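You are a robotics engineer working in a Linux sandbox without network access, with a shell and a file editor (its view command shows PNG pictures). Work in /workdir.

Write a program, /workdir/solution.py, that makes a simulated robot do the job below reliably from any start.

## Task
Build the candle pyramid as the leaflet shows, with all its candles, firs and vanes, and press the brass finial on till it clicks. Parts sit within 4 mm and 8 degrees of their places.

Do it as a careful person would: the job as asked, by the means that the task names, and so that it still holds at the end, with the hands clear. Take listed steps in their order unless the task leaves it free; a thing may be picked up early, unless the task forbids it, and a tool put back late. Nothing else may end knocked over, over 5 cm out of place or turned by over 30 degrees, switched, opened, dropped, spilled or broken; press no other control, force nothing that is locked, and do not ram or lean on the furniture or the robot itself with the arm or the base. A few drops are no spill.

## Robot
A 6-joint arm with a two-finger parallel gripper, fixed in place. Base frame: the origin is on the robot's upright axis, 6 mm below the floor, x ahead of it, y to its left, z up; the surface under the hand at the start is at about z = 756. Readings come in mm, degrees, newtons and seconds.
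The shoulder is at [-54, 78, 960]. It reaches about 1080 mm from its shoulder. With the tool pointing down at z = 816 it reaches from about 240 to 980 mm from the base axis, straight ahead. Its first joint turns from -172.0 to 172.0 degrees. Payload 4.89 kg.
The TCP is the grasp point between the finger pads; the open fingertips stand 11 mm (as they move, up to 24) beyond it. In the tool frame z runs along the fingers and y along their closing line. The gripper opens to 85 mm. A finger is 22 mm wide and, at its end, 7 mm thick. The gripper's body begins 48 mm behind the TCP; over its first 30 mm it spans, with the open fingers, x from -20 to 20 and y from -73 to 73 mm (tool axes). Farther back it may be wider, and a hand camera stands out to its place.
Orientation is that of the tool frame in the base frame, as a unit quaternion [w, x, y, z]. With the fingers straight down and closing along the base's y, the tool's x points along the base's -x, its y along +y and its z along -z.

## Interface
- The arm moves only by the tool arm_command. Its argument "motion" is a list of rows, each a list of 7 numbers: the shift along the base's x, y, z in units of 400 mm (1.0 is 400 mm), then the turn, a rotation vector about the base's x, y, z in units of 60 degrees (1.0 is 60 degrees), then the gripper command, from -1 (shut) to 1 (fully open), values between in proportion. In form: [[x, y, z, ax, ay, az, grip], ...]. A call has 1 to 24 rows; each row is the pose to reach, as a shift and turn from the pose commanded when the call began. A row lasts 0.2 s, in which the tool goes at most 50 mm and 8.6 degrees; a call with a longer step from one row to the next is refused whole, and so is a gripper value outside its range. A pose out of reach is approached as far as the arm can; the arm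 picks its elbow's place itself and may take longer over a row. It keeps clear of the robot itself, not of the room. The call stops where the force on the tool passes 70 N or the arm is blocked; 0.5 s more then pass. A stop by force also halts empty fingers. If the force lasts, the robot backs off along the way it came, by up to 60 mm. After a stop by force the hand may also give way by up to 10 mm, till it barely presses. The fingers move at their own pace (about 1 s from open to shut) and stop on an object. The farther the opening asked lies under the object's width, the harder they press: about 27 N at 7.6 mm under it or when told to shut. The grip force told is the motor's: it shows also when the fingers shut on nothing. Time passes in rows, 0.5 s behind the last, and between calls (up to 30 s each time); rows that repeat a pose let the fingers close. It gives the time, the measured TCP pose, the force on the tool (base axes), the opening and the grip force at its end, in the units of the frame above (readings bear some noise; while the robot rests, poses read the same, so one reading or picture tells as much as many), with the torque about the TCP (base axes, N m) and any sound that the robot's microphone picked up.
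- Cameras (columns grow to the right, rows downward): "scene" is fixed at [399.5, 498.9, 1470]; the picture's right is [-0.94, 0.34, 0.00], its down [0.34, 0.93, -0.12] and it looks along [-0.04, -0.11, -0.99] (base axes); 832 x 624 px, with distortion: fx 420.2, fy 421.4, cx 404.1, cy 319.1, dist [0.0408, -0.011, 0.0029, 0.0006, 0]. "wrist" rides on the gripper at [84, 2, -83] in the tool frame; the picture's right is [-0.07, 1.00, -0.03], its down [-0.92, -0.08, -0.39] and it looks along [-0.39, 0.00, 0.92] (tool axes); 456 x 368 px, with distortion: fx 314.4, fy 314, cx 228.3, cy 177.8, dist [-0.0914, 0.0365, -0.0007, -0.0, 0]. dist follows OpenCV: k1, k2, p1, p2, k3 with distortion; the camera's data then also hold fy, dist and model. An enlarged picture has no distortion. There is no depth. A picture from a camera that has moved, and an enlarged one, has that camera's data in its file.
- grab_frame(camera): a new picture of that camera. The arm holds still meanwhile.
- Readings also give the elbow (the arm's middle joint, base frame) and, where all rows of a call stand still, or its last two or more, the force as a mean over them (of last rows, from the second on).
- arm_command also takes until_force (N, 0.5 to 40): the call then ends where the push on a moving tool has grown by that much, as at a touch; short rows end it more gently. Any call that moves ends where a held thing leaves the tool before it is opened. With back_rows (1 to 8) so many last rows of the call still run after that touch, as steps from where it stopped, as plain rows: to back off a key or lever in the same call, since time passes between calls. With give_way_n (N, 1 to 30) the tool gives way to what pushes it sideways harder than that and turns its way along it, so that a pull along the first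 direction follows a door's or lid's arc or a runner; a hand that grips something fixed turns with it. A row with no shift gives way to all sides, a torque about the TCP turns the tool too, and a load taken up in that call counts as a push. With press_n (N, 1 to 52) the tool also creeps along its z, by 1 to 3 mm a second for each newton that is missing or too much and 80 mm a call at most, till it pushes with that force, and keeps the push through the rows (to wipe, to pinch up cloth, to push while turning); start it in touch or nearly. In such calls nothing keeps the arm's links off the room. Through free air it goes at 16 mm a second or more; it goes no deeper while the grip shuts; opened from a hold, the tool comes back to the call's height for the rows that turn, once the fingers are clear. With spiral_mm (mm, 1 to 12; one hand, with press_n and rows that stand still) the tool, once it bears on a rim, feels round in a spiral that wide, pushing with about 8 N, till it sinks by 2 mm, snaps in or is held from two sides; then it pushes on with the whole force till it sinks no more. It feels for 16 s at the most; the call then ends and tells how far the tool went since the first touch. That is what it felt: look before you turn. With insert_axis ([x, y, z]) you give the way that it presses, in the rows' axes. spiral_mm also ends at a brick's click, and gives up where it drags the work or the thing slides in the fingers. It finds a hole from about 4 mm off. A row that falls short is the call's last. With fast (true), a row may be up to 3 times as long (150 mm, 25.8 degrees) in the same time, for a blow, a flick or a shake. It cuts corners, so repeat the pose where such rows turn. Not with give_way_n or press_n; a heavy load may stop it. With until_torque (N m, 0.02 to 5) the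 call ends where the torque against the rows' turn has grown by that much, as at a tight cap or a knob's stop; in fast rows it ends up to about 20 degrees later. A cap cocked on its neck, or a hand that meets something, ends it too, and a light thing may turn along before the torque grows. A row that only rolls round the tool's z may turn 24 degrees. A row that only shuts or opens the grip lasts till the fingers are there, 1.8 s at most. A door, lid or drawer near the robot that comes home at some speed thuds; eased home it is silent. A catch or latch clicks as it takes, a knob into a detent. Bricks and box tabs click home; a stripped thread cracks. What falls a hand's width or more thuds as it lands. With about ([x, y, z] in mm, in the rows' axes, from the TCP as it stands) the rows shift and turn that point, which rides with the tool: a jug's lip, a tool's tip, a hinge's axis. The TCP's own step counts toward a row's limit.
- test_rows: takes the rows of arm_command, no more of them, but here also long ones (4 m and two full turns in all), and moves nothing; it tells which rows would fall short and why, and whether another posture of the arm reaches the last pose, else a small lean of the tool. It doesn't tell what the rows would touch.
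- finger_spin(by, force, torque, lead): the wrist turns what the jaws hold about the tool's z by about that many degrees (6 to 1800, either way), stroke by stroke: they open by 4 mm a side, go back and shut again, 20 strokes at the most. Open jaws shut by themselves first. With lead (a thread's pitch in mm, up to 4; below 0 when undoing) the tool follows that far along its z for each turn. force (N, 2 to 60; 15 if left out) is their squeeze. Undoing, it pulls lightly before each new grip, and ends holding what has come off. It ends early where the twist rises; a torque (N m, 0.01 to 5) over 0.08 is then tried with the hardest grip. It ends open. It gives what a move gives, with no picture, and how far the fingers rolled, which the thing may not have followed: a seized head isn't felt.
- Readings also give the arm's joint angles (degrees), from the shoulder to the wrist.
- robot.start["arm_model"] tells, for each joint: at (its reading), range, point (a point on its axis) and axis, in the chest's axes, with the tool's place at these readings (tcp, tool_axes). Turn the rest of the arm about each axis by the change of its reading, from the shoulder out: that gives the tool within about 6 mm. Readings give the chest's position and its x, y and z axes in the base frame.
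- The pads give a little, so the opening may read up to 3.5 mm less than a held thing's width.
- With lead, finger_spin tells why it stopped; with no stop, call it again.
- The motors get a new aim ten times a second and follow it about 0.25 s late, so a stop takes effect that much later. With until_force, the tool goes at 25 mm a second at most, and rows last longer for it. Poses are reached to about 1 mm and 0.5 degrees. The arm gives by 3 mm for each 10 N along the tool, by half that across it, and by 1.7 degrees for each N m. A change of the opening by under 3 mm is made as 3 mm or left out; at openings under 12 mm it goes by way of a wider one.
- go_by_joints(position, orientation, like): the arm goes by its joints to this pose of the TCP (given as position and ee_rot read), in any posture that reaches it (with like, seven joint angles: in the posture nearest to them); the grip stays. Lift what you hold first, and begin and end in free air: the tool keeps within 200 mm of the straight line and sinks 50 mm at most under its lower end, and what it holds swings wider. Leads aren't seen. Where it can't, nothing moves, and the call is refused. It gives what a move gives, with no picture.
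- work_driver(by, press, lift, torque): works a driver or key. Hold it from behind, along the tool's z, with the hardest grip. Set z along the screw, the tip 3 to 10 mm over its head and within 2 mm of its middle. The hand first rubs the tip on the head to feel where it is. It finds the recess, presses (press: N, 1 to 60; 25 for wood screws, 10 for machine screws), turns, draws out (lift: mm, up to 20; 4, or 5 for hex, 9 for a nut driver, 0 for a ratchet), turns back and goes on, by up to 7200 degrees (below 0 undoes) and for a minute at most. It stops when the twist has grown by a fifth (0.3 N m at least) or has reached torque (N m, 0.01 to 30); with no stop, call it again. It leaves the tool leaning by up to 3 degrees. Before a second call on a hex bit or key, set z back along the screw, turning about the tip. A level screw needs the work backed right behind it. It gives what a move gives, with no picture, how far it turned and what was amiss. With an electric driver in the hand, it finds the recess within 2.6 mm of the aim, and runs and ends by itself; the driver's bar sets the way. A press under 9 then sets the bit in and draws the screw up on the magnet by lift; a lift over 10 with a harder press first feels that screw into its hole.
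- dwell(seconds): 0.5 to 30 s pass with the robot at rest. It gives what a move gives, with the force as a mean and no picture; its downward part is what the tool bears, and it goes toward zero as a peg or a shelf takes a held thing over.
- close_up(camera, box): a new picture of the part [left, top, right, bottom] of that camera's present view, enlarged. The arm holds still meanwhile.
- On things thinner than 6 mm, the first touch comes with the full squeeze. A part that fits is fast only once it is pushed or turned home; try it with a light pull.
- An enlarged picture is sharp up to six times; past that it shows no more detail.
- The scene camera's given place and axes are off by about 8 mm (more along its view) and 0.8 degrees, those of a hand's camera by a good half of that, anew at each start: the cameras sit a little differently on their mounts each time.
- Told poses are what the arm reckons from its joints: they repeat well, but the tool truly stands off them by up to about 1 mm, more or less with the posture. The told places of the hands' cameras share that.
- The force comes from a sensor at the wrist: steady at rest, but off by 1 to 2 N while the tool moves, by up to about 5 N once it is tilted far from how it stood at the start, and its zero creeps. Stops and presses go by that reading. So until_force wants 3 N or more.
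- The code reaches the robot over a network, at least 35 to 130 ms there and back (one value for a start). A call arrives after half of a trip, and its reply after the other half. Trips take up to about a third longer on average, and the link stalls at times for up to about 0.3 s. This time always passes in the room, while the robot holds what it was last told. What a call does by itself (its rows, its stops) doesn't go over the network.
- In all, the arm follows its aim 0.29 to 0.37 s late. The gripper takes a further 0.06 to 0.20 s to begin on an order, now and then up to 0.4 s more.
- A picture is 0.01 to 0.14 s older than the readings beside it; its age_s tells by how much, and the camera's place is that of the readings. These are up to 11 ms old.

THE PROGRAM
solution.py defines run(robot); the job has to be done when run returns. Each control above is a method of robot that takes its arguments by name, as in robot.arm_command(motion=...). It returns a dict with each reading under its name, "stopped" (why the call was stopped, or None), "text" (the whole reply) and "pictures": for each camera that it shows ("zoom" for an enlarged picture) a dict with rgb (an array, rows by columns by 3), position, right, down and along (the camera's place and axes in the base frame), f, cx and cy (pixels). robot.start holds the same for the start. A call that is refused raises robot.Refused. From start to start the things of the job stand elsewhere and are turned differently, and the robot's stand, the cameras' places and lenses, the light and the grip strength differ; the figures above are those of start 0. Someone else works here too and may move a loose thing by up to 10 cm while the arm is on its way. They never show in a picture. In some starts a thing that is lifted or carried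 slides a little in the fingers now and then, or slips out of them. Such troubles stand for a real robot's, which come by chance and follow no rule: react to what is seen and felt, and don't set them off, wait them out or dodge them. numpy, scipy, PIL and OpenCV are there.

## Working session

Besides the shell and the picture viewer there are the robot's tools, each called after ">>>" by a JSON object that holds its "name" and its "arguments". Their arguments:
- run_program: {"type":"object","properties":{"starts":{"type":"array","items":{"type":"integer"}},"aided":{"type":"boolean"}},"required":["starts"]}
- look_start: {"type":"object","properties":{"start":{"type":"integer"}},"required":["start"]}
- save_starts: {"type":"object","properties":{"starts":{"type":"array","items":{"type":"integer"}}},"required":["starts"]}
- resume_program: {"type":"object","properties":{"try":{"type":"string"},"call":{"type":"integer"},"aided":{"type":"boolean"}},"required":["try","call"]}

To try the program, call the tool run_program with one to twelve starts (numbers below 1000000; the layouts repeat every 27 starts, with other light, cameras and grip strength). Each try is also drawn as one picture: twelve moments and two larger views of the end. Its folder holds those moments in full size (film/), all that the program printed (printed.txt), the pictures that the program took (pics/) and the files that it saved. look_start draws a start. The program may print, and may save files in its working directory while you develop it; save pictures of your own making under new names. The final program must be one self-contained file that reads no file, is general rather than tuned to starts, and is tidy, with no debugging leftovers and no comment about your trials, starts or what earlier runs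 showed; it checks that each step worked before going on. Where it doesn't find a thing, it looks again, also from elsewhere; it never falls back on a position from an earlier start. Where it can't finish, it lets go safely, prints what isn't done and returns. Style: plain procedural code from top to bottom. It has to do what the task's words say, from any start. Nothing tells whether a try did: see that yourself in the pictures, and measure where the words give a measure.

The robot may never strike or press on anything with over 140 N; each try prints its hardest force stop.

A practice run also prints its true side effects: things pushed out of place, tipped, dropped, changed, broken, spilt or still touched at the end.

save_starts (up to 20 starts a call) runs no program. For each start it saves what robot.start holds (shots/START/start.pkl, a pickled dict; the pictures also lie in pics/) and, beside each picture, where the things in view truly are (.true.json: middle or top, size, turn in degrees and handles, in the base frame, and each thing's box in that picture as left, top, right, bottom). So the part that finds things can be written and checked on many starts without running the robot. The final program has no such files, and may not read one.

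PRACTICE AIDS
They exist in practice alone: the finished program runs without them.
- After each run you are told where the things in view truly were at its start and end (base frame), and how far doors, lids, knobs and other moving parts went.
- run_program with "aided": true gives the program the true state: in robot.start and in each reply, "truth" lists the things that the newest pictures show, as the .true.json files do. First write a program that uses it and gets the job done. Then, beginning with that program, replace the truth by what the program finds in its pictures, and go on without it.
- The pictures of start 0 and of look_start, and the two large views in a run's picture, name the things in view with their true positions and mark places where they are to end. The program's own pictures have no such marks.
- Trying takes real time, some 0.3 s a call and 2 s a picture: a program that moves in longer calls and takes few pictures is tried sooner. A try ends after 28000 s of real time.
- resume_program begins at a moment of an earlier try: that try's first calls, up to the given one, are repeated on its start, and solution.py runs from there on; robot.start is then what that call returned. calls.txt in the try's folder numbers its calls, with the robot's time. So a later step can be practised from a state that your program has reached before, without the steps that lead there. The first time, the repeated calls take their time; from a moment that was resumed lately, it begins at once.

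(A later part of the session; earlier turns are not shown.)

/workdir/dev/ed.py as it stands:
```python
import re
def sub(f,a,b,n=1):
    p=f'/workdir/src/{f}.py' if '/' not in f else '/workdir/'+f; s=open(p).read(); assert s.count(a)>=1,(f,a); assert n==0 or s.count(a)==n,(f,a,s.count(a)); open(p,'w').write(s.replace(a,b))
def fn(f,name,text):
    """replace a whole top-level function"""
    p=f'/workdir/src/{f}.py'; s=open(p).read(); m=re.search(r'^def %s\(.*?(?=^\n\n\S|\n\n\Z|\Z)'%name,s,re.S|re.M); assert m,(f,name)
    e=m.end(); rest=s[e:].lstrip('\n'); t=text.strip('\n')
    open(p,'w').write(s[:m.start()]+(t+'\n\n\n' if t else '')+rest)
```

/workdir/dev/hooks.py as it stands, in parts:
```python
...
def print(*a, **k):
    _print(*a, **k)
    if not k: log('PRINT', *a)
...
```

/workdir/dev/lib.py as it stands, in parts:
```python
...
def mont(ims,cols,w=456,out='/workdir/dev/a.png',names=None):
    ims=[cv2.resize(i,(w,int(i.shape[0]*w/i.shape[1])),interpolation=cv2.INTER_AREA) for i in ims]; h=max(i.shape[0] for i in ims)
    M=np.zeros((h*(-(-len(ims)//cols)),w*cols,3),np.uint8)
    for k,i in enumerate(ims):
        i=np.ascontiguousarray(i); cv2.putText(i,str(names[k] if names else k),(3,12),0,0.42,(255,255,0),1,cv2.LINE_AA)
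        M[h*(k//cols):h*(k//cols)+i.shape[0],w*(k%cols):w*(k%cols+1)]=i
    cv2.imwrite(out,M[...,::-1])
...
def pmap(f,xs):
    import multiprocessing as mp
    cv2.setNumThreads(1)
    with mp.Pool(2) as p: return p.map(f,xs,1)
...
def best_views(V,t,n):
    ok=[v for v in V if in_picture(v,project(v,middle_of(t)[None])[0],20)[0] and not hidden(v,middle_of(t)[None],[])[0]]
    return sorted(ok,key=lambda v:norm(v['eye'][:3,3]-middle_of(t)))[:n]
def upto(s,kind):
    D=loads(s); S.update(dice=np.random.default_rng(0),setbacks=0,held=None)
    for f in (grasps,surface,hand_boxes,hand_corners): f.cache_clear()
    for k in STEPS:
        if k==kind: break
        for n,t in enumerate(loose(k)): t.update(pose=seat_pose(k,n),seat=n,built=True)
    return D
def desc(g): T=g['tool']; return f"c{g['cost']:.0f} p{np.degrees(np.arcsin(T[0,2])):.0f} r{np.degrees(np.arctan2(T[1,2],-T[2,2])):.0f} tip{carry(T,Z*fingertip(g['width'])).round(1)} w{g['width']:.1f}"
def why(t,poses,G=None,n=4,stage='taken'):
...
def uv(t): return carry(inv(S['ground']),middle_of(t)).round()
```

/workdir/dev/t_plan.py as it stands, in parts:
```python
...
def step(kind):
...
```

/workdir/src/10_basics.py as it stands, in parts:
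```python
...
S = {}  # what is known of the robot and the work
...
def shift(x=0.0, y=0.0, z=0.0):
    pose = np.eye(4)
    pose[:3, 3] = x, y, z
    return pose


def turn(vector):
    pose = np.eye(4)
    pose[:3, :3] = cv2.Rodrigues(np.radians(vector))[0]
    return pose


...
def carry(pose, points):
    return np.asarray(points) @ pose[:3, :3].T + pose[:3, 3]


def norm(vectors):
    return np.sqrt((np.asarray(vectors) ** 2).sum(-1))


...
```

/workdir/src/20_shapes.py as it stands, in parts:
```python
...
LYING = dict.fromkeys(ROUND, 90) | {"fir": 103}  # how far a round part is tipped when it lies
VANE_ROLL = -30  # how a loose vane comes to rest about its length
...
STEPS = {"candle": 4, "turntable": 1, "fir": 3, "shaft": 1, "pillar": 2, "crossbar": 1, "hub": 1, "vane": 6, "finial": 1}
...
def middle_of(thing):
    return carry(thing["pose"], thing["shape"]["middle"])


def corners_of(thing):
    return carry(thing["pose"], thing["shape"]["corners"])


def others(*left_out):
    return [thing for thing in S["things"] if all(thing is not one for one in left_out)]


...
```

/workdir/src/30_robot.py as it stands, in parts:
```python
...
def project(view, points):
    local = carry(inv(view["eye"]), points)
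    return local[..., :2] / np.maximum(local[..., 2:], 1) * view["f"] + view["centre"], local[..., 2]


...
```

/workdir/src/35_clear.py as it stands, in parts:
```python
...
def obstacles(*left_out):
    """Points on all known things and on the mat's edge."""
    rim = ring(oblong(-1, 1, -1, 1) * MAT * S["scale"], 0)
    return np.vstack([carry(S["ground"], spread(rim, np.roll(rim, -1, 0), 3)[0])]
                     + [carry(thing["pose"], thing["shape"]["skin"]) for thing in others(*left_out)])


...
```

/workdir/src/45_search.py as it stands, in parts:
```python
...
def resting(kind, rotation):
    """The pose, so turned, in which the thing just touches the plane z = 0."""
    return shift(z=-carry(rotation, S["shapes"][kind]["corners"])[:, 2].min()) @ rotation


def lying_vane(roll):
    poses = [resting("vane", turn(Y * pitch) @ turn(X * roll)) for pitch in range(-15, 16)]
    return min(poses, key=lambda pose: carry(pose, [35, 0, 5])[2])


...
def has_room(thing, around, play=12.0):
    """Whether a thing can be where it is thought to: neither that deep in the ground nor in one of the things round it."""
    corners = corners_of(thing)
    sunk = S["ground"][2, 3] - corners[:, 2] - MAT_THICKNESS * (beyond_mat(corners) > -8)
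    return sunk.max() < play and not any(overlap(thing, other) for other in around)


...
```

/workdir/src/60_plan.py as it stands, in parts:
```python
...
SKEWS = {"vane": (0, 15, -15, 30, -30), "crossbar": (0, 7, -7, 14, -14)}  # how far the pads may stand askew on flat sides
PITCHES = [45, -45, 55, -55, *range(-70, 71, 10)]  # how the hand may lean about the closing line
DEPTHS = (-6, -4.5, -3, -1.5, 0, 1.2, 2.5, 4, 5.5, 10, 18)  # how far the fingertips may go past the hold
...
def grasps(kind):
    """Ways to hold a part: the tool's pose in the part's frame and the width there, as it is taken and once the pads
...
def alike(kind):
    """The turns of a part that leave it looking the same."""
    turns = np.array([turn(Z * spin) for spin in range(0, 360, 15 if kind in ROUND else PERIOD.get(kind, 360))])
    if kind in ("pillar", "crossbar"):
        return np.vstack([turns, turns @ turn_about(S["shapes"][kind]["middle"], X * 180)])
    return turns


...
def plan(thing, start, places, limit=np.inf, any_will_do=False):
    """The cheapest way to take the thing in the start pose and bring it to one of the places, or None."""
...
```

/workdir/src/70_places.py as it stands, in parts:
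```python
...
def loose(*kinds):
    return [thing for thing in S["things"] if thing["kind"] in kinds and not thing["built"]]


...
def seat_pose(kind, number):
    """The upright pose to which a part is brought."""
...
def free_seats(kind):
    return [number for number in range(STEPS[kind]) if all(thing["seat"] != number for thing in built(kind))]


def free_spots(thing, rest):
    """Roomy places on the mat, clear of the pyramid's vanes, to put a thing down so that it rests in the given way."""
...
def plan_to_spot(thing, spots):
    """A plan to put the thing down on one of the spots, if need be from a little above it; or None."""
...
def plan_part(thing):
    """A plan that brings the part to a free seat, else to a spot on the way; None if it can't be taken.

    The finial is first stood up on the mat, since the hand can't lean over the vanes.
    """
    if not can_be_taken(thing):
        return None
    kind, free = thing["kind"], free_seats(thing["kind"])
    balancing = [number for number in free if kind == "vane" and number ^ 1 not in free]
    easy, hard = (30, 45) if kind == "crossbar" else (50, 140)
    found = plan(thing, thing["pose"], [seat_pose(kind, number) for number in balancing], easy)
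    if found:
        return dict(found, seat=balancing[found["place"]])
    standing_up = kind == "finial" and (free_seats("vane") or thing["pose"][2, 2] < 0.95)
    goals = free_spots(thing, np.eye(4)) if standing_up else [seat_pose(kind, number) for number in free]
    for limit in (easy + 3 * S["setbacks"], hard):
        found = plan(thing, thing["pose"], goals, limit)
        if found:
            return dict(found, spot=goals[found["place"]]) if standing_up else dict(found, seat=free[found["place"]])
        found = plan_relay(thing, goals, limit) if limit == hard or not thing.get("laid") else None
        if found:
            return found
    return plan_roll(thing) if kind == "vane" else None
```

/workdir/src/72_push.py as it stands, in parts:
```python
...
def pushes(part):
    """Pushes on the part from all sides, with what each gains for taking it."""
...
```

```bash
cd /workdir && grep -h "fir slipped" -r runs/*/printed.txt | wc -l; grep -l "fir slipped" runs/*/printed.txt; grep -h "slipped out" runs/*/printed.txt | sort | uniq -c; cat > /tmp/w2.py <<'E'
exec(open('/workdir/dev/lib.py').read())
D=upto(108,'fir'); F=loose('fir'); t=F[0]
for tilt in (103,):
  sp=free_spots(t,resting('fir',turn(Y*tilt))); print(len(sp))
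  for lo,hi in ((44,46),(49,51),(54,56)):
    G=[g for g in grasps('fir') if lo<abs(np.degrees(np.arcsin(g['held']['tool'][0,2])))<hi]
    print(lo,len(G),[desc(dict(g['held'],cost=g['cost'])) for g in G])
    for x in sp[::8]:
        why(t,x@alike('fir'),G,n=2)
E
python3 /tmp/w2.py
```

```text
2
runs/017_start171/printed.txt
runs/019_start198/printed.txt
      7 Setback: a finial slipped out of the fingers.
      2 Setback: a fir slipped out of the fingers.
      4 Setback: a vane slipped out of the fingers.
24
44 48 ['c25 p-45 r0 tip[ 1.1  0.  13.3] w21.6', 'c17 p-45 r0 tip[ 0.   0.  12.2] w21.6', 'c13 p-45 r0 tip[-0.8  0.  11.4] w21.6', 'c11 p-45 r0 tip[-1.8  0.  10.5] w21.6', 'c9 p-45 r0 tip[-2.8  0.   9.4] w21.6', 'c9 p-45 r0 tip[-3.9  0.   8.3] w21.6', 'c8 p-45 r0 tip[-7.1  0.   5.2] w21.6', 'c7 p-45 r0 tip[-12.7   0.   -0.5] w21.6', 'c27 p-45 r0 tip[-3.2  0.  17.5] w21.6', 'c19 p-45 r0 tip[-4.2  0.  16.5] w21.6', 'c15 p-45 r0 tip[-5.1  0.  15.6] w21.6', 'c13 p-45 r0 tip[-6.   0.  14.7] w21.6', 'c11 p-45 r0 tip[-7.1  0.  13.6] w21.6', 'c10 p-45 r0 tip[-8.1  0.  12.6] w21.6', 'c9 p-45 r0 tip[-11.3   0.    9.4] w21.6', 'c9 p-45 r0 tip[-17.    0.    3.7] w21.6', 'c27 p-45 r0 tip[5.3 0.  9. ] w21.6', 'c19 p-45 r0 tip[4.2 0.  8. ] w21.6', 'c15 p-45 r0 tip[3.4 0.  7.1] w21.6', 'c13 p-45 r0 tip[2.5 0.  6.2] w21.6', 'c11 p-45 r0 tip[1.4 0.  5.2] w21.6', 'c10 p-45 r0 tip[0.4 0.  4.1] w21.6', 'c9 p-45 r0 tip[-2.8  0.   0.9] w21.6', 'c9 p-45 r0 tip[-8.5  0.  -4.7] w21.6', 'c24 p45 r0 tip[-1.1  0.  13.3] w21.6', 'c16 p45 r0 tip[ 0.   0.  12.2] w21.6', 'c12 p45 r0 tip[ 0.8  0.  11.4] w21.6', 'c10 p45 r0 tip[ 1.8  0.  10.5] w21.6', 'c8 p45 r0 tip[2.8 0.  9.4] w21.6', 'c7 p45 r0 tip[3.9 0.  8.3] w21.6', 'c6 p45 r0 tip[7.1 0.  5.2] w21.6', 'c6 p45 r0 tip[12.7  0.  -0.5] w21.6',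 'c25 p45 r0 tip[-5.3  0.   9. ] w21.6', 'c18 p45 r0 tip[-4.2  0.   8. ] w21.6', 'c14 p45 r0 tip[-3.4  0.   7.1] w21.6', 'c12 p45 r0 tip[-2.5  0.   6.2] w21.6', 'c10 p45 r0 tip[-1.4  0.   5.2] w21.6', 'c9 p45 r0 tip[-0.4  0.   4.1] w21.6', 'c8 p45 r0 tip[2.8 0.  0.9] w21.6', 'c7 p45 r0 tip[ 8.5  0.  -4.7] w21.6', 'c25 p45 r0 tip[ 3.2  0.  17.5] w21.6', 'c18 p45 r0 tip[ 4.2  0.  16.5] w21.6', 'c14 p45 r0 tip[ 5.1  0.  15.6] w21.6', 'c12 p45 r0 tip[ 6.   0.  14.7] w21.6', 'c10 p45 r0 tip[ 7.1  0.  13.6] w21.6', 'c9 p45 r0 tip[ 8.1  0.  12.6] w21.6', 'c8 p45 r0 tip[11.3  0.   9.4] w21.6', 'c7 p45 r0 tip[17.   0.   3.7] w21.6']
 reachable 24
  ground 8.5 gap 12.0 room 12.0 arm 35 c25 p45 r0 tip[-5.3  0.   9. ] w21.6 lean 58
  ground 7.7 gap 12.0 room 12.0 arm 35 c18 p45 r0 tip[-4.2  0.   8. ] w21.6 lean 58
 reachable 24
  ground 8.5 gap 7.7 room 7.7 arm 35 c25 p45 r0 tip[-5.3  0.   9. ] w21.6 lean 58
  ground 7.7 gap 7.2 room 7.3 arm 35 c18 p45 r0 tip[-4.2  0.   8. ] w21.6 lean 58
 reachable 24
  ground 3.4 gap 0.0 room 0.0 arm 0 c24 p45 r0 tip[-1.1  0.  13.3] w21.6 lean 58
  ground 2.6 gap 0.0 room 0.0 arm 0 c16 p45 r0 tip[ 0.   0.  12.2] w21.6 lean 58
49 48 ['c25 p50 r0 tip[-1.1  0.  13.2] w21.6', 'c16 p50 r0 tip[ 0.   0.  12.2] w21.6', 'c12 p50 r0 tip[ 0.9  0.  11.5] w21.6', 'c10 p50 r0 tip[ 1.9  0.  10.6] w21.6', 'c8 p50 r0 tip[3.1 0.  9.7] w21.6', 'c7 p50 r0 tip[4.2 0.  8.7] w21.6', 'c6 p50 r0 tip[7.7 0.  5.8] w21.6', 'c6 p50 r0 tip[13.8  0.   0.7] w21.6', 'c27 p50 r0 tip[-5.   0.   8.6] w21.6', 'c18 p50 r0 tip[-3.9  0.   7.6] w21.6', 'c14 p50 r0 tip[-2.9  0.   6.9] w21.6', 'c12 p50 r0 tip[-1.9  0.   6. ] w21.6', 'c10 p50 r0 tip[-0.8  0.   5.1] w21.6', 'c9 p50 r0 tip[0.4 0.  4.1] w21.6', 'c8 p50 r0 tip[3.8 0.  1.2] w21.6', 'c7 p50 r0 tip[ 9.9  0.  -3.9] w21.6', 'c27 p50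 r0 tip[ 2.7  0.  17.8] w21.6', 'c18 p50 r0 tip[ 3.9  0.  16.8] w21.6', 'c14 p50 r0 tip[ 4.8  0.  16.1] w21.6', 'c12 p50 r0 tip[ 5.8  0.  15.2] w21.6', 'c10 p50 r0 tip[ 6.9  0.  14.3] w21.6', 'c9 p50 r0 tip[ 8.1  0.  13.3] w21.6', 'c8 p50 r0 tip[11.5  0.  10.4] w21.6', 'c7 p50 r0 tip[17.6  0.   5.3] w21.6', 'c26 p-50 r0 tip[ 1.1  0.  13.2] w21.6', 'c18 p-50 r0 tip[ 0.   0.  12.2] w21.6', 'c14 p-50 r0 tip[-0.9  0.  11.5] w21.6', 'c11 p-50 r0 tip[-1.9  0.  10.6] w21.6', 'c9 p-50 r0 tip[-3.1  0.   9.7] w21.6', 'c9 p-50 r0 tip[-4.2  0.   8.7] w21.6', 'c8 p-50 r0 tip[-7.7  0.   5.8] w21.6', 'c7 p-50 r0 tip[-13.8   0.    0.7] w21.6', 'c28 p-50 r0 tip[-2.7  0.  17.8] w21.6', 'c20 p-50 r0 tip[-3.9  0.  16.8] w21.6', 'c16 p-50 r0 tip[-4.8  0.  16.1] w21.6', 'c13 p-50 r0 tip[-5.8  0.  15.2] w21.6', 'c11 p-50 r0 tip[-6.9  0.  14.3] w21.6', 'c11 p-50 r0 tip[-8.1  0.  13.3] w21.6', 'c10 p-50 r0 tip[-11.5   0.   10.4] w21.6', 'c9 p-50 r0 tip[-17.6   0.    5.3] w21.6', 'c28 p-50 r0 tip[5.  0.  8.6] w21.6', 'c20 p-50 r0 tip[3.9 0.  7.6] w21.6', 'c16 p-50 r0 tip[2.9 0.  6.9] w21.6', 'c13 p-50 r0 tip[1.9 0.  6. ] w21.6', 'c11 p-50 r0 tip[0.8 0.  5.1] w21.6', 'c11 p-50 r0 tip[-0.4  0.   4.1] w21.6', 'c10 p-50 r0 tip[-3.8  0.   1.2] w21.6', 'c9 p-50 r0 tip[-9.9  0.  -3.9] w21.6']
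 reachable 120
  ground 4.1 gap 12.0 room 12.0 arm 35 c25 p50 r0 tip[-1.1  0.  13.2] w21.6 lean 53
  ground 8.9 gap 12.0 room 12.0 arm 35 c27 p50 r0 tip[-5.   0.   8.6] w21.6 lean 53
 reachable 144
  ground 4.1 gap 6.7 room 7.0 arm 35 c25 p50 r0 tip[-1.1  0.  13.2] w21.6 lean 53
  ground 8.9 gap 5.1 room 5.1 arm 35 c27 p50 r0 tip[-5.   0.   8.6] w21.6 lean 53
 reachable 144
  ground 3.8 gap 4.4 room 4.4 arm 31 c27 p50 r0 tip[-5.   0.   8.6] w21.6 lean 55
  ground 3.0 gap 4.4 room 4.4 arm 30 c18 p50 r0 tip[-3.9  0.   7.6] w21.6 lean 55
54 48 ['c29 p-55 r0 tip[ 1.2  0.  13.1] w21.6', 'c19 p-55 r0 tip[ 0.   0.  12.2] w21.6', 'c14 p-55 r0 tip[-1.   0.  11.5] w21.6', 'c11 p-55 r0 tip[-2.   0.  10.8] w21.6', 'c10 p-55 r0 tip[-3.3  0.   9.9] w21.6', 'c9 p-55 r0 tip[-4.5  0.   9.1] w21.6', 'c8 p-55 r0 tip[-8.2  0.   6.5] w21.6', 'c7 p-55 r0 tip[-14.7   0.    1.9] w21.6', 'c31 p-55 r0 tip[-2.2  0.  18. ] w21.6', 'c20 p-55 r0 tip[-3.4  0.  17.1] w21.6', 'c16 p-55 r0 tip[-4.4  0.  16.5] w21.6', 'c13 p-55 r0 tip[-5.5  0.  15.7] w21.6', 'c12 p-55 r0 tip[-6.7  0.  14.9] w21.6', 'c11 p-55 r0 tip[-7.9  0.  14. ] w21.6', 'c10 p-55 r0 tip[-11.6   0.   11.4] w21.6', 'c9 p-55 r0 tip[-18.2   0.    6.8] w21.6', 'c31 p-55 r0 tip[4.7 0.  8.2] w21.6', 'c20 p-55 r0 tip[3.4 0.  7.3] w21.6', 'c16 p-55 r0 tip[2.5 0.  6.6] w21.6', 'c13 p-55 r0 tip[1.4 0.  5.9] w21.6', 'c12 p-55 r0 tip[0.2 0.  5. ] w21.6', 'c11 p-55 r0 tip[-1.1  0.   4.2] w21.6', 'c10 p-55 r0 tip[-4.8  0.   1.6] w21.6', 'c9 p-55 r0 tip[-11.3   0.   -3. ] w21.6', 'c28 p55 r0 tip[-1.2  0.  13.1] w21.6', 'c17 p55 r0 tip[ 0.   0.  12.2] w21.6', 'c12 p55 r0 tip[ 1.   0.  11.5] w21.6', 'c10 p55 r0 tip[ 2.   0.  10.8] w21.6', 'c8 p55 r0 tip[3.3 0.  9.9] w21.6', 'c8 p55 r0 tip[4.5 0.  9.1] w21.6', 'c6 p55 r0 tip[8.2 0.  6.5] w21.6', 'c6 p55 r0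 tip[14.7  0.   1.9] w21.6', 'c30 p55 r0 tip[-4.7  0.   8.2] w21.6', 'c19 p55 r0 tip[-3.4  0.   7.3] w21.6', 'c14 p55 r0 tip[-2.5  0.   6.6] w21.6', 'c12 p55 r0 tip[-1.4  0.   5.9] w21.6', 'c10 p55 r0 tip[-0.2  0.   5. ] w21.6', 'c9 p55 r0 tip[1.1 0.  4.2] w21.6', 'c8 p55 r0 tip[4.8 0.  1.6] w21.6', 'c7 p55 r0 tip[11.3  0.  -3. ] w21.6', 'c30 p55 r0 tip[ 2.2  0.  18. ] w21.6', 'c19 p55 r0 tip[ 3.4  0.  17.1] w21.6', 'c14 p55 r0 tip[ 4.4  0.  16.5] w21.6', 'c12 p55 r0 tip[ 5.5  0.  15.7] w21.6', 'c10 p55 r0 tip[ 6.7  0.  14.9] w21.6', 'c9 p55 r0 tip[ 7.9  0.  14. ] w21.6', 'c8 p55 r0 tip[11.6  0.  11.4] w21.6', 'c7 p55 r0 tip[18.2  0.   6.8] w21.6']
 reachable 192
  ground 4.8 gap 12.0 room 12.0 arm 35 c28 p55 r0 tip[-1.2  0.  13.1] w21.6 lean 48
  ground 3.8 gap 12.0 room 12.0 arm 35 c17 p55 r0 tip[ 0.   0.  12.2] w21.6 lean 48
 reachable 240
  ground 4.8 gap 3.8 room 4.1 arm 35 c28 p55 r0 tip[-1.2  0.  13.1] w21.6 lean 48
  ground 9.2 gap 3.5 room 3.8 arm 35 c30 p55 r0 tip[-4.7  0.   8.2] w21.6 lean 48
 reachable 240
  ground 4.2 gap 8.6 room 4.8 arm 35 c30 p55 r0 tip[-4.7  0.   8.2] w21.6 lean 50
  ground 3.3 gap 8.4 room 4.2 arm 35 c19 p55 r0 tip[-3.4  0.   7.3] w21.6 lean 50
```

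```bash
cd /workdir && cat > /tmp/e.py <<'E'
exec(open('/workdir/dev/ed.py').read())
fn('70_places','plan_relay','''
def plan_relay(thing, goals, limit):
    """A plan to put the thing where it can be taken anew and brought to one of the goals at that cost; or None.

    A fir is stood on its peg where that can be done.
    """
    kind = thing["kind"]
    lying = lying_vane(VANE_ROLL) if kind == "vane" else resting(kind, turn(Y * LYING.get(kind, 0)))
    for rest in [np.eye(4)] * (kind == "fir") + [lying]:
        found = plan_to_spot(thing, [spot for spot in free_spots(thing, rest) if plan(thing, spot, goals, limit - 4, True)])
        if found:
            return found
    return None
''')
E
python3 /tmp/e.py; cat > dev/t_drop.py <<'E'
exec(open('/workdir/dev/t_plan.py').read())
def drop(s):
    rng=np.random.default_rng(s+int(os.environ.get('SEED',0))); msg=f'{s}({s%27})'; t0=time.time()
    for kind in os.environ.get('K','candle fir shaft pillar').split():
        upto(s,kind); F=loose(kind); t=F[0]; seats=rng.permutation(STEPS[kind])
        for f,m in zip(F[1:],seats): f.update(pose=seat_pose(kind,m),seat=int(m),built=True)
        rest=lying_vane(rng.choice([-30,-30,150,60])) if kind=='vane' else resting(kind,turn(Y*LYING.get(kind,0)))
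        tree=cKDTree(obstacles(t))
        while True:
            t['pose']=S['ground']@shift(rng.uniform(-250,280),rng.uniform(-130,110))@turn(Z*rng.uniform(0,360))@rest
            if tree.query(carry(t['pose'],t['shape']['skin']))[0].min()>3 and has_room(t,others(t)): break
        msg+=f' {kind[:3]}{uv(t)[:2].astype(int)}>{seats[-1]}:'
        for _ in range(5):
            if loose(kind) and not msg.endswith('NONE,'): msg+=step(kind)
        msg+='!'*len(loose(kind))
    print(msg+f' t{time.time()-t0:.0f}',flush=True)
pmap(drop,[int(a) for a in sys.argv[1:]] or range(108,135))
E
timeout 570 python3 dev/t_drop.py
```

```text
108(0) can[178  68]>2:43/35, fir[ -63 -125]>2:r49/58,10, sha[ -77 -113]>0:39/45, pil[177  90]>0:r19/20,38/45, t16
109(1) can[190  52]>3:(None)PUSH[cand g13 l28 /0],r23/20,40/35, fir[-105  -86]>2:r46/58,10, sha[-116  -19]>0:37/45, pil[118 -37]>0:43/50, t17
111(3) can[ 95 -91]>3:38/45, fir[-130  -87]>0:NONE,! sha[-155 -127]>0:42/40, pil[ -58 -178]>1:35/35, t3
112(4) can[184  68]>0:41/40, fir[ -76 -101]>0:r44/53,10, sha[ 49 -42]>0:r58/25,37/40, pil[172  18]>1:r26/20,36/45, t25
110(2) can[130  29]>0:NONE,! fir[ 99 -98]>1:r47/53,10, sha[189  64]>0:r43/25,39/35, pil[ 249 -100]>0:44/50, t29
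114(6) can[268  84]>0:(None)PUSH[cand g4 l23 /40],(None)PUSH[cand g7 l28 /32],(None)PUSH[cand g7 l28 /32],(None)PUSH[cand g8 l28 /24],NONE,! fir[  64 -120]>2:r47/58,10, sha[-118  -38]>0:37/40, pil[245   8]>0:(None)PUSH[pill g2 l13 /8],NONE,! t49
115(7) can[181  50]>2:40/40, fir[-123  -27]>2:(None)PUSH[fir g12 l28 /32],r71/58,10, sha[ -79 -118]>0:38/45, pil[198  83]>1:r25/20,36/50, t21
113(5) can[152  50]>0:r68/30,39/35, fir[-82 -72]>1:NONE,! sha[-162 -101]>0:38/45, pil[256 -91]>0:NONE,! t91
116(8) can[ 31 -69]>1:r32/20,43/35, fir[ 24 -54]>0:(None)PUSH[fir g3 l28 /0],NONE,! sha[  4 -60]>0:r22/20,37/45, pil[-140   35]>0:43/45, t120
118(10) can[ 79 -93]>2:44/45, fir[174  78]>2:(None)PUSH[fir g3 l18 /0],NONE,! sha[ 250 -188]>0:30/50, pil[ 65 -96]>0:35/50, t62
117(9) can[ 31 -47]>1:r60/35,38/45, fir[187  53]>2:(None)PUSH[fir g17 l28 /32],NONE,! sha[-181  -29]>0:NONE,! pil[  83 -101]>1:35/50, t227
119(11) can[-116  -82]>0:r32/20,46/35, fir[270  20]>1:(None)PUSH[fir g3 l18 /8],NONE,! sha[  4 -85]>0:38/45, pil[-37 -98]>0:36/50, t107
120(12) can[-150    9]>2:43/35, fir[ 63 -44]>2:(None)PUSH[fir g5 l28 /32],(None)PUSH[fir g5 l18 /40],NONE,! sha[-147   34]>0:49/35, pil[-51 -78]>1:40/50, t69
122(14) can[ -33 -114]>0:r33/20,45/40, fir[ 100 -117]>1:r56/48,10, sha[-115  107]>0:r39/20,37/40, pil[ 89 -87]>1:43/50, t21
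121(13) can[179 -23]>0:NONE,! fir[ 84 -88]>2:NONE,! sha[ 18 -52]>0:41/35, pil[-24 -56]>0:48/35, t63
124(16) can[-79 -62]>0:NONE,! fir[219 125]>0:(None)PUSH[fir g6 l28 /16],(None)PUSH[fir g6 l28 /16],NONE,! sha[243 121]>0:(None)PUSH[shaf g6 l28 /32],(None)PUSH[shaf g3 l18 /24],NONE,! pil[152 117]>1:49/42, t16
123(15) can[ 97 -82]>1:40/35, fir[ -3 -74]>2:NONE,! sha[-107 -112]>0:37/50, pil[  -5 -109]>0:36/50, t46
125(17) can[198  71]>2:NONE,! fir[-133  -21]>2:(None)PUSH[fir g4 l28 /0],(None)PUSH[fir g7 l28 /0],NONE,! sha[ 96 -52]>0:37/50, pil[256 -61]>0:NONE,! t67
127(19) can[  0 -69]>0:39/40, fir[-153  -11]>1:r70/58,10, sha[182 108]>0:NONE,! pil[-133  -44]>0:35/50, t8
```

```bash
cd /workdir && cat > /tmp/e.py <<'E'
exec(open('/workdir/dev/ed.py').read())
sub('60_plan','PITCHES = [45, -45, 55, -55, *range(-70, 71, 10)]','PITCHES = [45, -45, 55, -55, *range(-120, 121, 10)]')
E
python3 /tmp/e.py; timeout 570 python3 dev/t_drop.py 110 111 113 114 116 118 119 120 121 123 124 125 127
```

```text
110(2) can[130  29]>0:r41/15,39/40, fir[ 99 -98]>1:r47/53,10, sha[189  64]>0:r11,39/35, pil[ 249 -100]>0:44/50, t22
111(3) can[ 95 -91]>3:38/45, fir[-130  -87]>0:NONE,! sha[-155 -127]>0:42/40, pil[ -58 -178]>1:35/35, t71
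114(6) can[268  84]>0:r76/33,43/35, fir[  64 -120]>2:r47/58,10, sha[-118  -38]>0:37/40, pil[245   8]>0:r18/10,37/45, t24
113(5) can[152  50]>0:r68/30,39/35, fir[-82 -72]>1:NONE,! sha[-162 -101]>0:38/45, pil[256 -91]>0:r55/30,38/45, t100
116(8) can[ 31 -69]>1:r16,43/35, fir[ 24 -54]>0:(None)PUSH[fir g3 l28 /0],NONE,! sha[  4 -60]>0:r10,37/45, pil[-140   35]>0:43/45, t117
118(10) can[ 79 -93]>2:44/45, fir[174  78]>2:(None)PUSH[fir g3 l18 /0],NONE,! sha[ 250 -188]>0:30/50, pil[ 65 -96]>0:35/50, t116
119(11) can[-116  -82]>0:r24,46/35, fir[270  20]>1:(None)PUSH[fir g3 l18 /8],NONE,! sha[  4 -85]>0:38/45, pil[-37 -98]>0:36/50, t177
120(12) can[-150    9]>2:43/35, fir[ 63 -44]>2:(None)PUSH[fir g5 l28 /32],(None)PUSH[fir g5 l18 /40],NONE,! sha[-147   34]>0:49/35, pil[-51 -78]>1:40/50, t198
121(13) can[179 -23]>0:NONE,! fir[ 84 -88]>2:NONE,! sha[ 18 -52]>0:41/35, pil[-24 -56]>0:48/35, t62
123(15) can[ 97 -82]>1:40/35, fir[ -3 -74]>2:NONE,! sha[-107 -112]>0:37/50, pil[  -5 -109]>0:36/50, t39
```

```bash
cd /workdir && cat > /tmp/e.py <<'E'
exec(open('/workdir/dev/ed.py').read())
fn('70_places','plan_relay','''
def plan_relay(thing, goals, limit):
    """A plan to put the thing where it can be taken anew and brought to one of the goals at that cost; or None."""
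    kind = thing["kind"]
    tilt = 0 if kind == "fir" and not must_stand_first(thing) else LYING.get(kind, 0)
    rest = lying_vane(VANE_ROLL) if kind == "vane" else resting(kind, turn(Y * tilt))
    return plan_to_spot(thing, [spot for spot in free_spots(thing, rest) if plan(thing, spot, goals, limit - 4, True)])
''')
sub('70_places','def plan_relay(','''def must_stand_first(thing):
    """Whether the part has to be stood up on the mat first, since the hand can't lean far enough at its seat."""
    upright = thing["pose"][2, 2]
    return {"fir": upright < 0.3, "finial": upright < 0.95 or bool(free_seats("vane"))}.get(thing["kind"], False)


def plan_relay(''')
sub('70_places','''None if it can't be taken.

    The finial is first stood up on the mat, since the hand can't lean over the vanes.
    """''','''None if it can't be taken."""''')
sub('70_places','''    standing_up = kind == "finial" and (free_seats("vane") or thing["pose"][2, 2] < 0.95)
''','''    standing_up = must_stand_first(thing)
''')
E
python3 /tmp/e.py; for r in 017_start171 019_start198; do grep -A14 "fir slipped" runs/$r/printed.txt | cut -c1-220; echo; done;  K=fir timeout 500 python3 dev/t_drop.py
```

```text
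Setback: a fir slipped out of the fingers.
Setback: the fir's seat is not where it was.
Setback: the fir's seat is not where it was.
Setback: the fir's seat is not where it was.
Setback: the fir's seat is not where it was.
Setback: the fir's seat is not where it was.
Setback: the fir's seat is not where it was.
Setback: the fir's seat is not where it was.
Setback: the fir's seat is not where it was.
Setback: the fir's seat is not where it was.
Not done: fir, shaft, pillar, crossbar, hub, vane, finial.

Setback: a fir slipped out of the fingers.
Setback: the fir can't be made out in the fingers.
Setback: the fir can't be taken where it is.
Setback: the fir can't be taken where it is.
Setback: the fir can't be taken where it is.
Setback: the fir can't be taken where it is.
Setback: the fir can't be taken where it is.
Setback: the fir can't be taken where it is.
Setback: the fir can't be taken where it is.
Not done: fir, shaft, pillar, crossbar, hub, vane, finial.

108(0) fir[ 70 -81]>2:r10,r46/58,10, t9
110(2) fir[ 99 -98]>0:r47/53,10, t1
109(1) fir[177  55]>0:r10,r46/58,10, t11
112(4) fir[223  64]>0:r24/7,r44/53,10, t10
111(3) fir[-167   56]>2:r26/15,r45/58,10, t12
113(5) fir[-175  -89]>0:r19/16,r43/58,10, t15
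114(6) fir[-137  -54]>0:r10,r49/58,10, t17
115(7) fir[-56 -67]>2:r11,r46/58,10, t11
116(8) fir[ 15 -55]>1:r15,r46/58,10, t9
117(9) fir[ 14 -82]>1:r45/48,10, t2
118(10) fir[252 -39]>2:NONE,! t3
119(11) fir[154  87]>0:r13,r44/58,10, t9
120(12) fir[-163   23]>2:r11,r48/58,10, t16
121(13) fir[-21 -74]>0:r65/58,10, t11
123(15) fir[ 33 -94]>1:r45/58,10, t1
124(16) fir[166  76]>0:r16,r43/58,10, t14
122(14) fir[-151  -15]>0:r13,r48/58,10, t20
125(17) fir[-156  -93]>2:r10,r45/58,10, t8
127(19) fir[-118  -72]>0:r46/58,10, t1
126(18) fir[-174 -130]>1:r24/15,r41/53,10, t10
129(21) fir[-123  109]>2:r10,r46/58,10, t12
130(22) fir[  9 -74]>0:r44/58,10, t2
128(20) fir[120 -79]>2:r16,r48/58,10, t16
131(23) fir[-159   27]>1:r16,r46/58,10, t10
132(24) fir[-123   37]>0:r42/30,r44/58,10, t11
133(25) fir[ -1 -55]>2:r24/15,r45/48,10, t10
134(26) fir[ 86 -61]>2:r20,r46/58,10, t9
```

```bash
cd /workdir && cat dev/hooks.py | head -120; cp dev/plan.new dev/plan.old; (python3 dev/t_plan.py | sort > dev/plan.new; python3 dev/t_search.py > dev/search.new 2>&1; echo done > /tmp/done1) > /dev/null 2>&1 &
```

```text
import pickle, time, os
np.set_printoptions(suppress=True, linewidth=200, precision=2)
DEV = dict(n=0, t0=time.time(), t=0, calls=0)
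def log(*a):
    with open('log.txt', 'a') as f: print(f"[{DEV['t']:.0f}|{time.time()-DEV['t0']:.0f}|c{DEV['calls']}]", *a, file=f)
_print = print
def print(*a, **k):
    _print(*a, **k)
    if not k: log('PRINT', *a)
class Counting:
    def __init__(s, r): s.r = r; s.Refused = r.Refused; s.start = r.start
    def __getattr__(s, n):
        def f(**k):
            DEV['calls'] += 1; return getattr(s.r, n)(**k)
        return f
def log_reply(r, o, aim, touching):
    DEV['t'] = r['time']
    extra = {k: v for k, v in r.items() if k not in ('time','position','ee_rot','force','torque','grip_width','grasp_force','joint angles','elbow','chest position','chest axes','text','pictures','stopped','mean force','truth') and not k.startswith('joints allow') and 'as much as was asked' not in str(v)}
    if o or extra or r['stopped'] or touching and S['held']:
        log('  mv', o or '', np.array(r['position']), 'e', (S['tool'] - aim)[:3, 3].round(1), 'F', S['force'], 'T', r['torque'], 'w', r['grip_width'], (r['stopped'] or '')[:60], str(extra)[:400] if extra else '')
def slim(v): return {k: v[k] for k in ('rgb','f','centre','eye','tool','width','distance','hand') if k in v}
def bare(t): return {k: v for k, v in t.items() if k not in ('shape', 'view')}
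def dump(tag, **k):
    DEV['n'] += 1; os.makedirs('d', exist_ok=True)
    pickle.dump(dict(k, tag=tag, scale=S['scale'], ground=S['ground'], things=[bare(t) for t in S['things']]), open(f"d/{DEV['n']:03d}.pkl", 'wb')); return f"#{DEV['n']}"
def delta(a, b, R=np.eye(3)):
    return f"d{(middle_of(b)-middle_of(a))@R} r{(turn_between(a['pose'], b['pose'])@R).round(1)} s{b['support']:.2f}"+(f" g{b['gain']:.2f}" if 'gain' in b else '')
def log_fit(t, f, views):
    if len(views) == 1 and views[0]['f'] < 340 and f['support'] > .3 and not t['built']: return
    log(dump('fit', views=[slim(v) for v in views], before=bare(t), found=bare(f)), 'fit', t['kind'], len(views), delta(t, f), f"m{f['merit']:.2f} n{f['shown']:.0f} tilt{angle_between(f['pose'][:3,2],Z):.1f} z{(f['pose'][2,3]-S['ground'][2,3])/S['scale']:.1f}")
def log_hold(t, firm, slid, f, views):
    R = S['tool'][:3, :3]
    log(dump('hold', views=[slim(v) for v in views], before=bare(t), found=bare(f)), 'hold', delta(t, firm, R), '| slid', delta(t, slid, R), '' if f['pose'] is firm['pose'] else 'SLID '+delta(t, f, R))
def log_pic(t, tag):
    v = snap([t['pose'][:3, 3] if t['pose'][2, 2] > 0 else carry(t['pose'], 2*t['shape']['middle'])], {'crossbar': 90, 'hub': 45, 'turntable': 60}.get(t['kind'], 22))
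    log(dump(tag, views=[slim(v)], found=bare(t), before=bare(t)), tag)
def log_search(kind, views):
    log(dump('search', views=[slim(v) for v in views]), 'search', kind, [(carry(inv(S['ground']), middle_of(t)).round(), round(float(t['merit']), 2)) for t in loose(kind)])
def log_plan(t, c):
    if 'way' in c: return log('plan push', t['kind'], f"gain {c['gain']:.0f} length {c['length']} lean {angle_between(c['start'][:3,2],-Z):.0f}", c['way'] @ S['ground'][:3, :3])
    c = dict(c, grasp=c['taken'], width=c['widths'][1]); T = t['pose'] @ c['grasp']
    log('plan', t['kind'], carry(inv(S['ground']), middle_of(t)).round(), f"cost {c['cost']:.0f} w {c['width']:.1f} lean {angle_between(T[:3,2],-Z):.0f} seat {c.get('seat')} tip", carry(c['grasp'], Z*fingertip(c['width'])).round(1))
def log_state(kind):
    st = {k: v for k, v in S.items() if k not in ('robot', 'shapes', 'things', 'base', 'lost')}
    os.makedirs('st', exist_ok=True)
    pickle.dump(dict(st, things=[bare(t) for t in S['things']], lost=[bare(t) for t in S['lost']]), open(f"st/{DEV['calls']}.pkl", 'wb')); log('=====', kind)
def resumed(robot):
    S['robot'] = Counting(robot)
    if robot.start['time'] < 1: return False
    path = open('/workdir/dev/resume.txt').read().strip(); S.update(pickle.load(open(path, 'rb'))); make_shapes(S['scale'])
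    DEV['calls'] = int(os.path.basename(path)[:-4])
    for t in S['things'] + S['lost']: t['shape'] = S['shapes'][t['kind']]
    S['base'] = S['things'][0]; note(robot.start); S.setdefault('aim', S['tool']); return True
```

```bash
cd /workdir; for i in $(seq 57); do [ -f /tmp/done1 ] && break; sleep 10; done; cat dev/plan.new | cut -c1-260
```

```text
108(0) can:4,3,3,3, tur:4, fir:10,12,12, sha:2, pil:5,5, F:r46/53, cro:7, hub:7, van:18/33,11,27,27,29/23,30/23, fin:8, t14
109(1) can:3,3,3,3, tur:4, fir:10,10,10, sha:2, pil:5,5, F:r42/10,r40/50, cro:12/10, hub:7, van:30,15,26,27,29/23,29/23, fin:8, t29
110(2) can:3,3,3,3, tur:4, fir:10,10,NONE,! sha:9/10, pil:6,5, F:r46/44, cro:r31/30,6, hub:7, van:11,11,27,27,29/23,29/23, fin:8, t16
111(3) can:3,3,3,4, tur:4, fir:47/24,10,10, sha:2, pil:5,5, F:r49/29,r41/35, cro:7, hub:7, van:20/30,15,25,25,27,26, fin:7, t45
112(4) can:3,3,3,3, tur:4, fir:11,17/11,10, sha:2, pil:9/10,5, F:r41/48, cro:18/20, hub:7, van:18/33,11,26,26,29/23,29/23, fin:8, t14
113(5) can:3,3,3,3, tur:4, fir:10,10,10, sha:2, pil:5,5, F:r14/10,r39/50, cro:7, hub:7, van:24/30,10,22,22,24,26, fin:8, t26
114(6) can:3,3,3,4, tur:4, fir:22/10,33/20,10, sha:3, pil:9/10,6, F:r38/58, cro:25/30, hub:11/10, van:23/31,12,32/14,32/14,31/14,32/13, fin:8, t17
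115(7) can:3,3,3,3, tur:4, fir:11,17,10, sha:2, pil:5,5, F:r12/9,r42/35, cro:13/10, hub:7, van:10,15,27,27,29/23,29/23, fin:8, t25
116(8) can:4,3,8,3, tur:4, fir:14,10,10, sha:3, pil:5,5, F:r35,r42/35, cro:11/10, hub:7, van:r76/34,18/31,11,27,27,29/23,r23/32,35/41, fin:8, t60
117(9) can:3,3,3,3, tur:4, fir:10,10,10, sha:2, pil:5,5, F:r29/26,r38/50, cro:17/20, hub:8, van:r46/23,18/32,11,25,25,26,r54/51,r30,35/31, fin:8, t70
118(10) can:3,3,3,3, tur:4, fir:18/10,10,12, sha:6, pil:5,5, F:r32/12,r39/50, cro:22/20, hub:7, van:10,11,26,26,29/23,29/23, fin:8, t25
119(11) can:3,3,3,3, tur:4, fir:10,17/10,10, sha:2, pil:5,5, F:r41/48, cro:8, hub:7, van:31,10,24,24,25,25, fin:7, t16
120(12) can:4,4,3,3, tur:4, fir:12,11,10, sha:2, pil:5,5, F:r40/51, cro:7, hub:7, van:40/20,18/28,28,28,32/13,32/13, fin:8, t14
121(13) can:5,3,3,3, tur:4, fir:10,11,10, sha:2, pil:5,5, F:r48/25,r40/50, cro:8, hub:7, van:11,12,28,28,32/13,32/13, fin:8, t28
122(14) can:3,3,3,3, tur:4, fir:11,10,10, sha:2, pil:5,5, F:r46/49, cro:9, hub:7, van:18/32,11,28,28,32/13,32/13, fin:8, t14
123(15) can:3,3,3,3, tur:4, fir:11,18/10,10, sha:2, pil:9/10,5, F:r42/47, cro:28/30, hub:9/10, van:10,15,25,25,28,27, fin:8, t14
124(16) can:3,3,3,3, tur:4, fir:17,10,12, sha:2, pil:5,9/10, F:r38/48, cro:22/30, hub:6, van:22/31,20/31,22,23,25/14,23, fin:7, t18
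125(17) can:3,3,3,3, tur:4, fir:10,13,10, sha:2, pil:5,5, F:r38/49, cro:9, hub:7, van:30,15,24,25,25,26, fin:7, t14
126(18) can:3,3,3,3, tur:4, fir:10,10,10, sha:7/10, pil:5,5, F:r9,r39/40, cro:(55)PUSH[cros g15 l63 /32],14/13, hub:7, van:20/34,11,21,22,22,22, fin:7, t37
127(19) can:3,3,3,3, tur:4, fir:10,11,10, sha:2, pil:5,5, F:r42/49, cro:r46/12,6, hub:8, van:18/32,15,27,27,29/23,29/23, fin:8, t16
128(20) can:3,3,3,3, tur:4, fir:11,13,10, sha:2, pil:5,5, F:NONE, cro:8, hub:10/10, van:31/19,r67/37,11,28,28,32/14,39/35, fin:NONE,! t24
129(21) can:3,3,3,3, tur:4, fir:20/11,10,10, sha:2, pil:5,6, F:r44/48, cro:r41/41,6, hub:7, van:18/31,15,26,27,29/24,29/24, fin:8, t19
130(22) can:3,3,3,3, tur:4, fir:13,12,10, sha:2, pil:5,5, F:r38/49, cro:17/21, hub:7, van:17/32,19/27,24,24,25,25, fin:7, t13
131(23) can:3,3,3,3, tur:4, fir:20/10,10,10, sha:2, pil:5,5, F:r39,r39/50, cro:16/20, hub:7, van:34/18,11,27,27,29/23,30/23, fin:8, t32
132(24) can:3,3,3,3, tur:4, fir:24/21,10,10, sha:7/10, pil:5,5, F:r40/37, cro:r48/21,6, hub:7, van:10,10,24,24,25,25, fin:7, t20
133(25) can:3,3,4,3, tur:4, fir:12,10,10, sha:8/10, pil:6,5, F:r28/22,r42/35, cro:(None)PUSH[cros g10 l63 /32],r35/14,6, hub:7, van:10,15,26,26,29/23,29/23, fin:8, t23
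134(26) can:3,3,3,3, tur:4, fir:10,10,10, sha:2, pil:5,5, F:r50/58, cro:r36/10,6, hub:9/9, van:30,15,27,27,29/23,29/23, fin:8, t16
```

```bash
cd /workdir; cat > /tmp/w2.py <<'E'
exec(open('/workdir/dev/lib.py').read())
D=upto(128,'crossbar'); t=loose('finial')[0]; print(uv(t),t['pose'][:3,2]@S['ground'][:3,:3], uv(S['base']))
why(t,t['pose']@alike('finial'),n=10)
for o in S['things']:
    if o is not t and norm(middle_of(o)-middle_of(t))<200: print(o['kind'],uv(o),round(corners_of(o)[:,2].max()-S['ground'][2,3]))
print([(round(p['gain']),p['length']) for p in pushes(t) if p['gain']>0])
V=best_views(D['V'],t,4); mont([cv2.getRectSubPix(cv2.resize(v['rgb'],None,fx=3,fy=3,interpolation=cv2.INTER_CUBIC),(500,400),tuple((project(v,middle_of(t)[None])[0][0]*3).tolist())) for v in V],2,500)
E
python3 /tmp/w2.py; grep -h "plan finial" runs/*start{20,128,155,182,209}/log.txt | cut -c1-200
```

```text
[246. -22.   9.] [ 0.48 -0.88  0.02] [ 0. 42. 16.]
 reachable 2992
  ground 7.1 gap 1.2 room 1.2 arm 35 c34 p-55 r0 tip[4.7 0.  9.9] w16.7 lean 34
  ground 7.1 gap 1.2 room 1.2 arm 35 c32 p55 r0 tip[-4.7  0.   9.9] w16.7 lean 34
  ground 6.3 gap 1.0 room 1.1 arm 35 c23 p-60 r0 tip[3.  0.  8.8] w16.7 lean 29
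  ground 6.3 gap 1.0 room 1.1 arm 35 c21 p60 r0 tip[-3.   0.   8.8] w16.7 lean 29
  ground 7.4 gap 0.9 room 0.9 arm 35 c44 p60 r180 tip[-4.3  0.  18.4] w16.7 lean 31
  ground 7.4 gap 0.9 room 0.9 arm 35 c48 p-60 r180 tip[ 4.3  0.  18.4] w16.7 lean 31
  ground 2.3 gap 0.8 room 0.8 arm 35 c25 p40 r0 tip[-6.5  0.  12.4] w16.7 lean 51
  ground 5.9 gap 0.7 room 0.7 arm 35 c48 p-70 r180 tip[ 5.6  0.1 11.9] w15.6 lean 26
  ground 5.9 gap 0.7 room 0.7 arm 35 c45 p70 r180 tip[-5.6 -0.1 11.9] w15.6 lean 26
  ground 7.0 gap 0.6 room 0.6 arm 35 c29 p-70 r0 tip[2.1 0.  8.3] w16.7 lean 19
fir rack [149. -60.   3.] 7
candle rack [209. -45.   7.] 14
pillar rack [279. -55.   7.] 13
crossbar [290. 142.   5.] 12
candle [87. 87. 54.] 92
candle [87. -2. 54.] 92
[]
[735|1234|c519] plan finial [244. -23.   8.] cost 65 w 16.7 lean 45 seat None tip [-5.3  0.  10.8]
[787|1288|c544] plan finial [-135. -105.    8.] cost 40 w 16.7 lean 50 seat None tip [-4.4 -1.2 10.1]grep: runs/*start20/log.txt: No such file or directory
grep: runs/*start128/log.txt: No such file or directory
```

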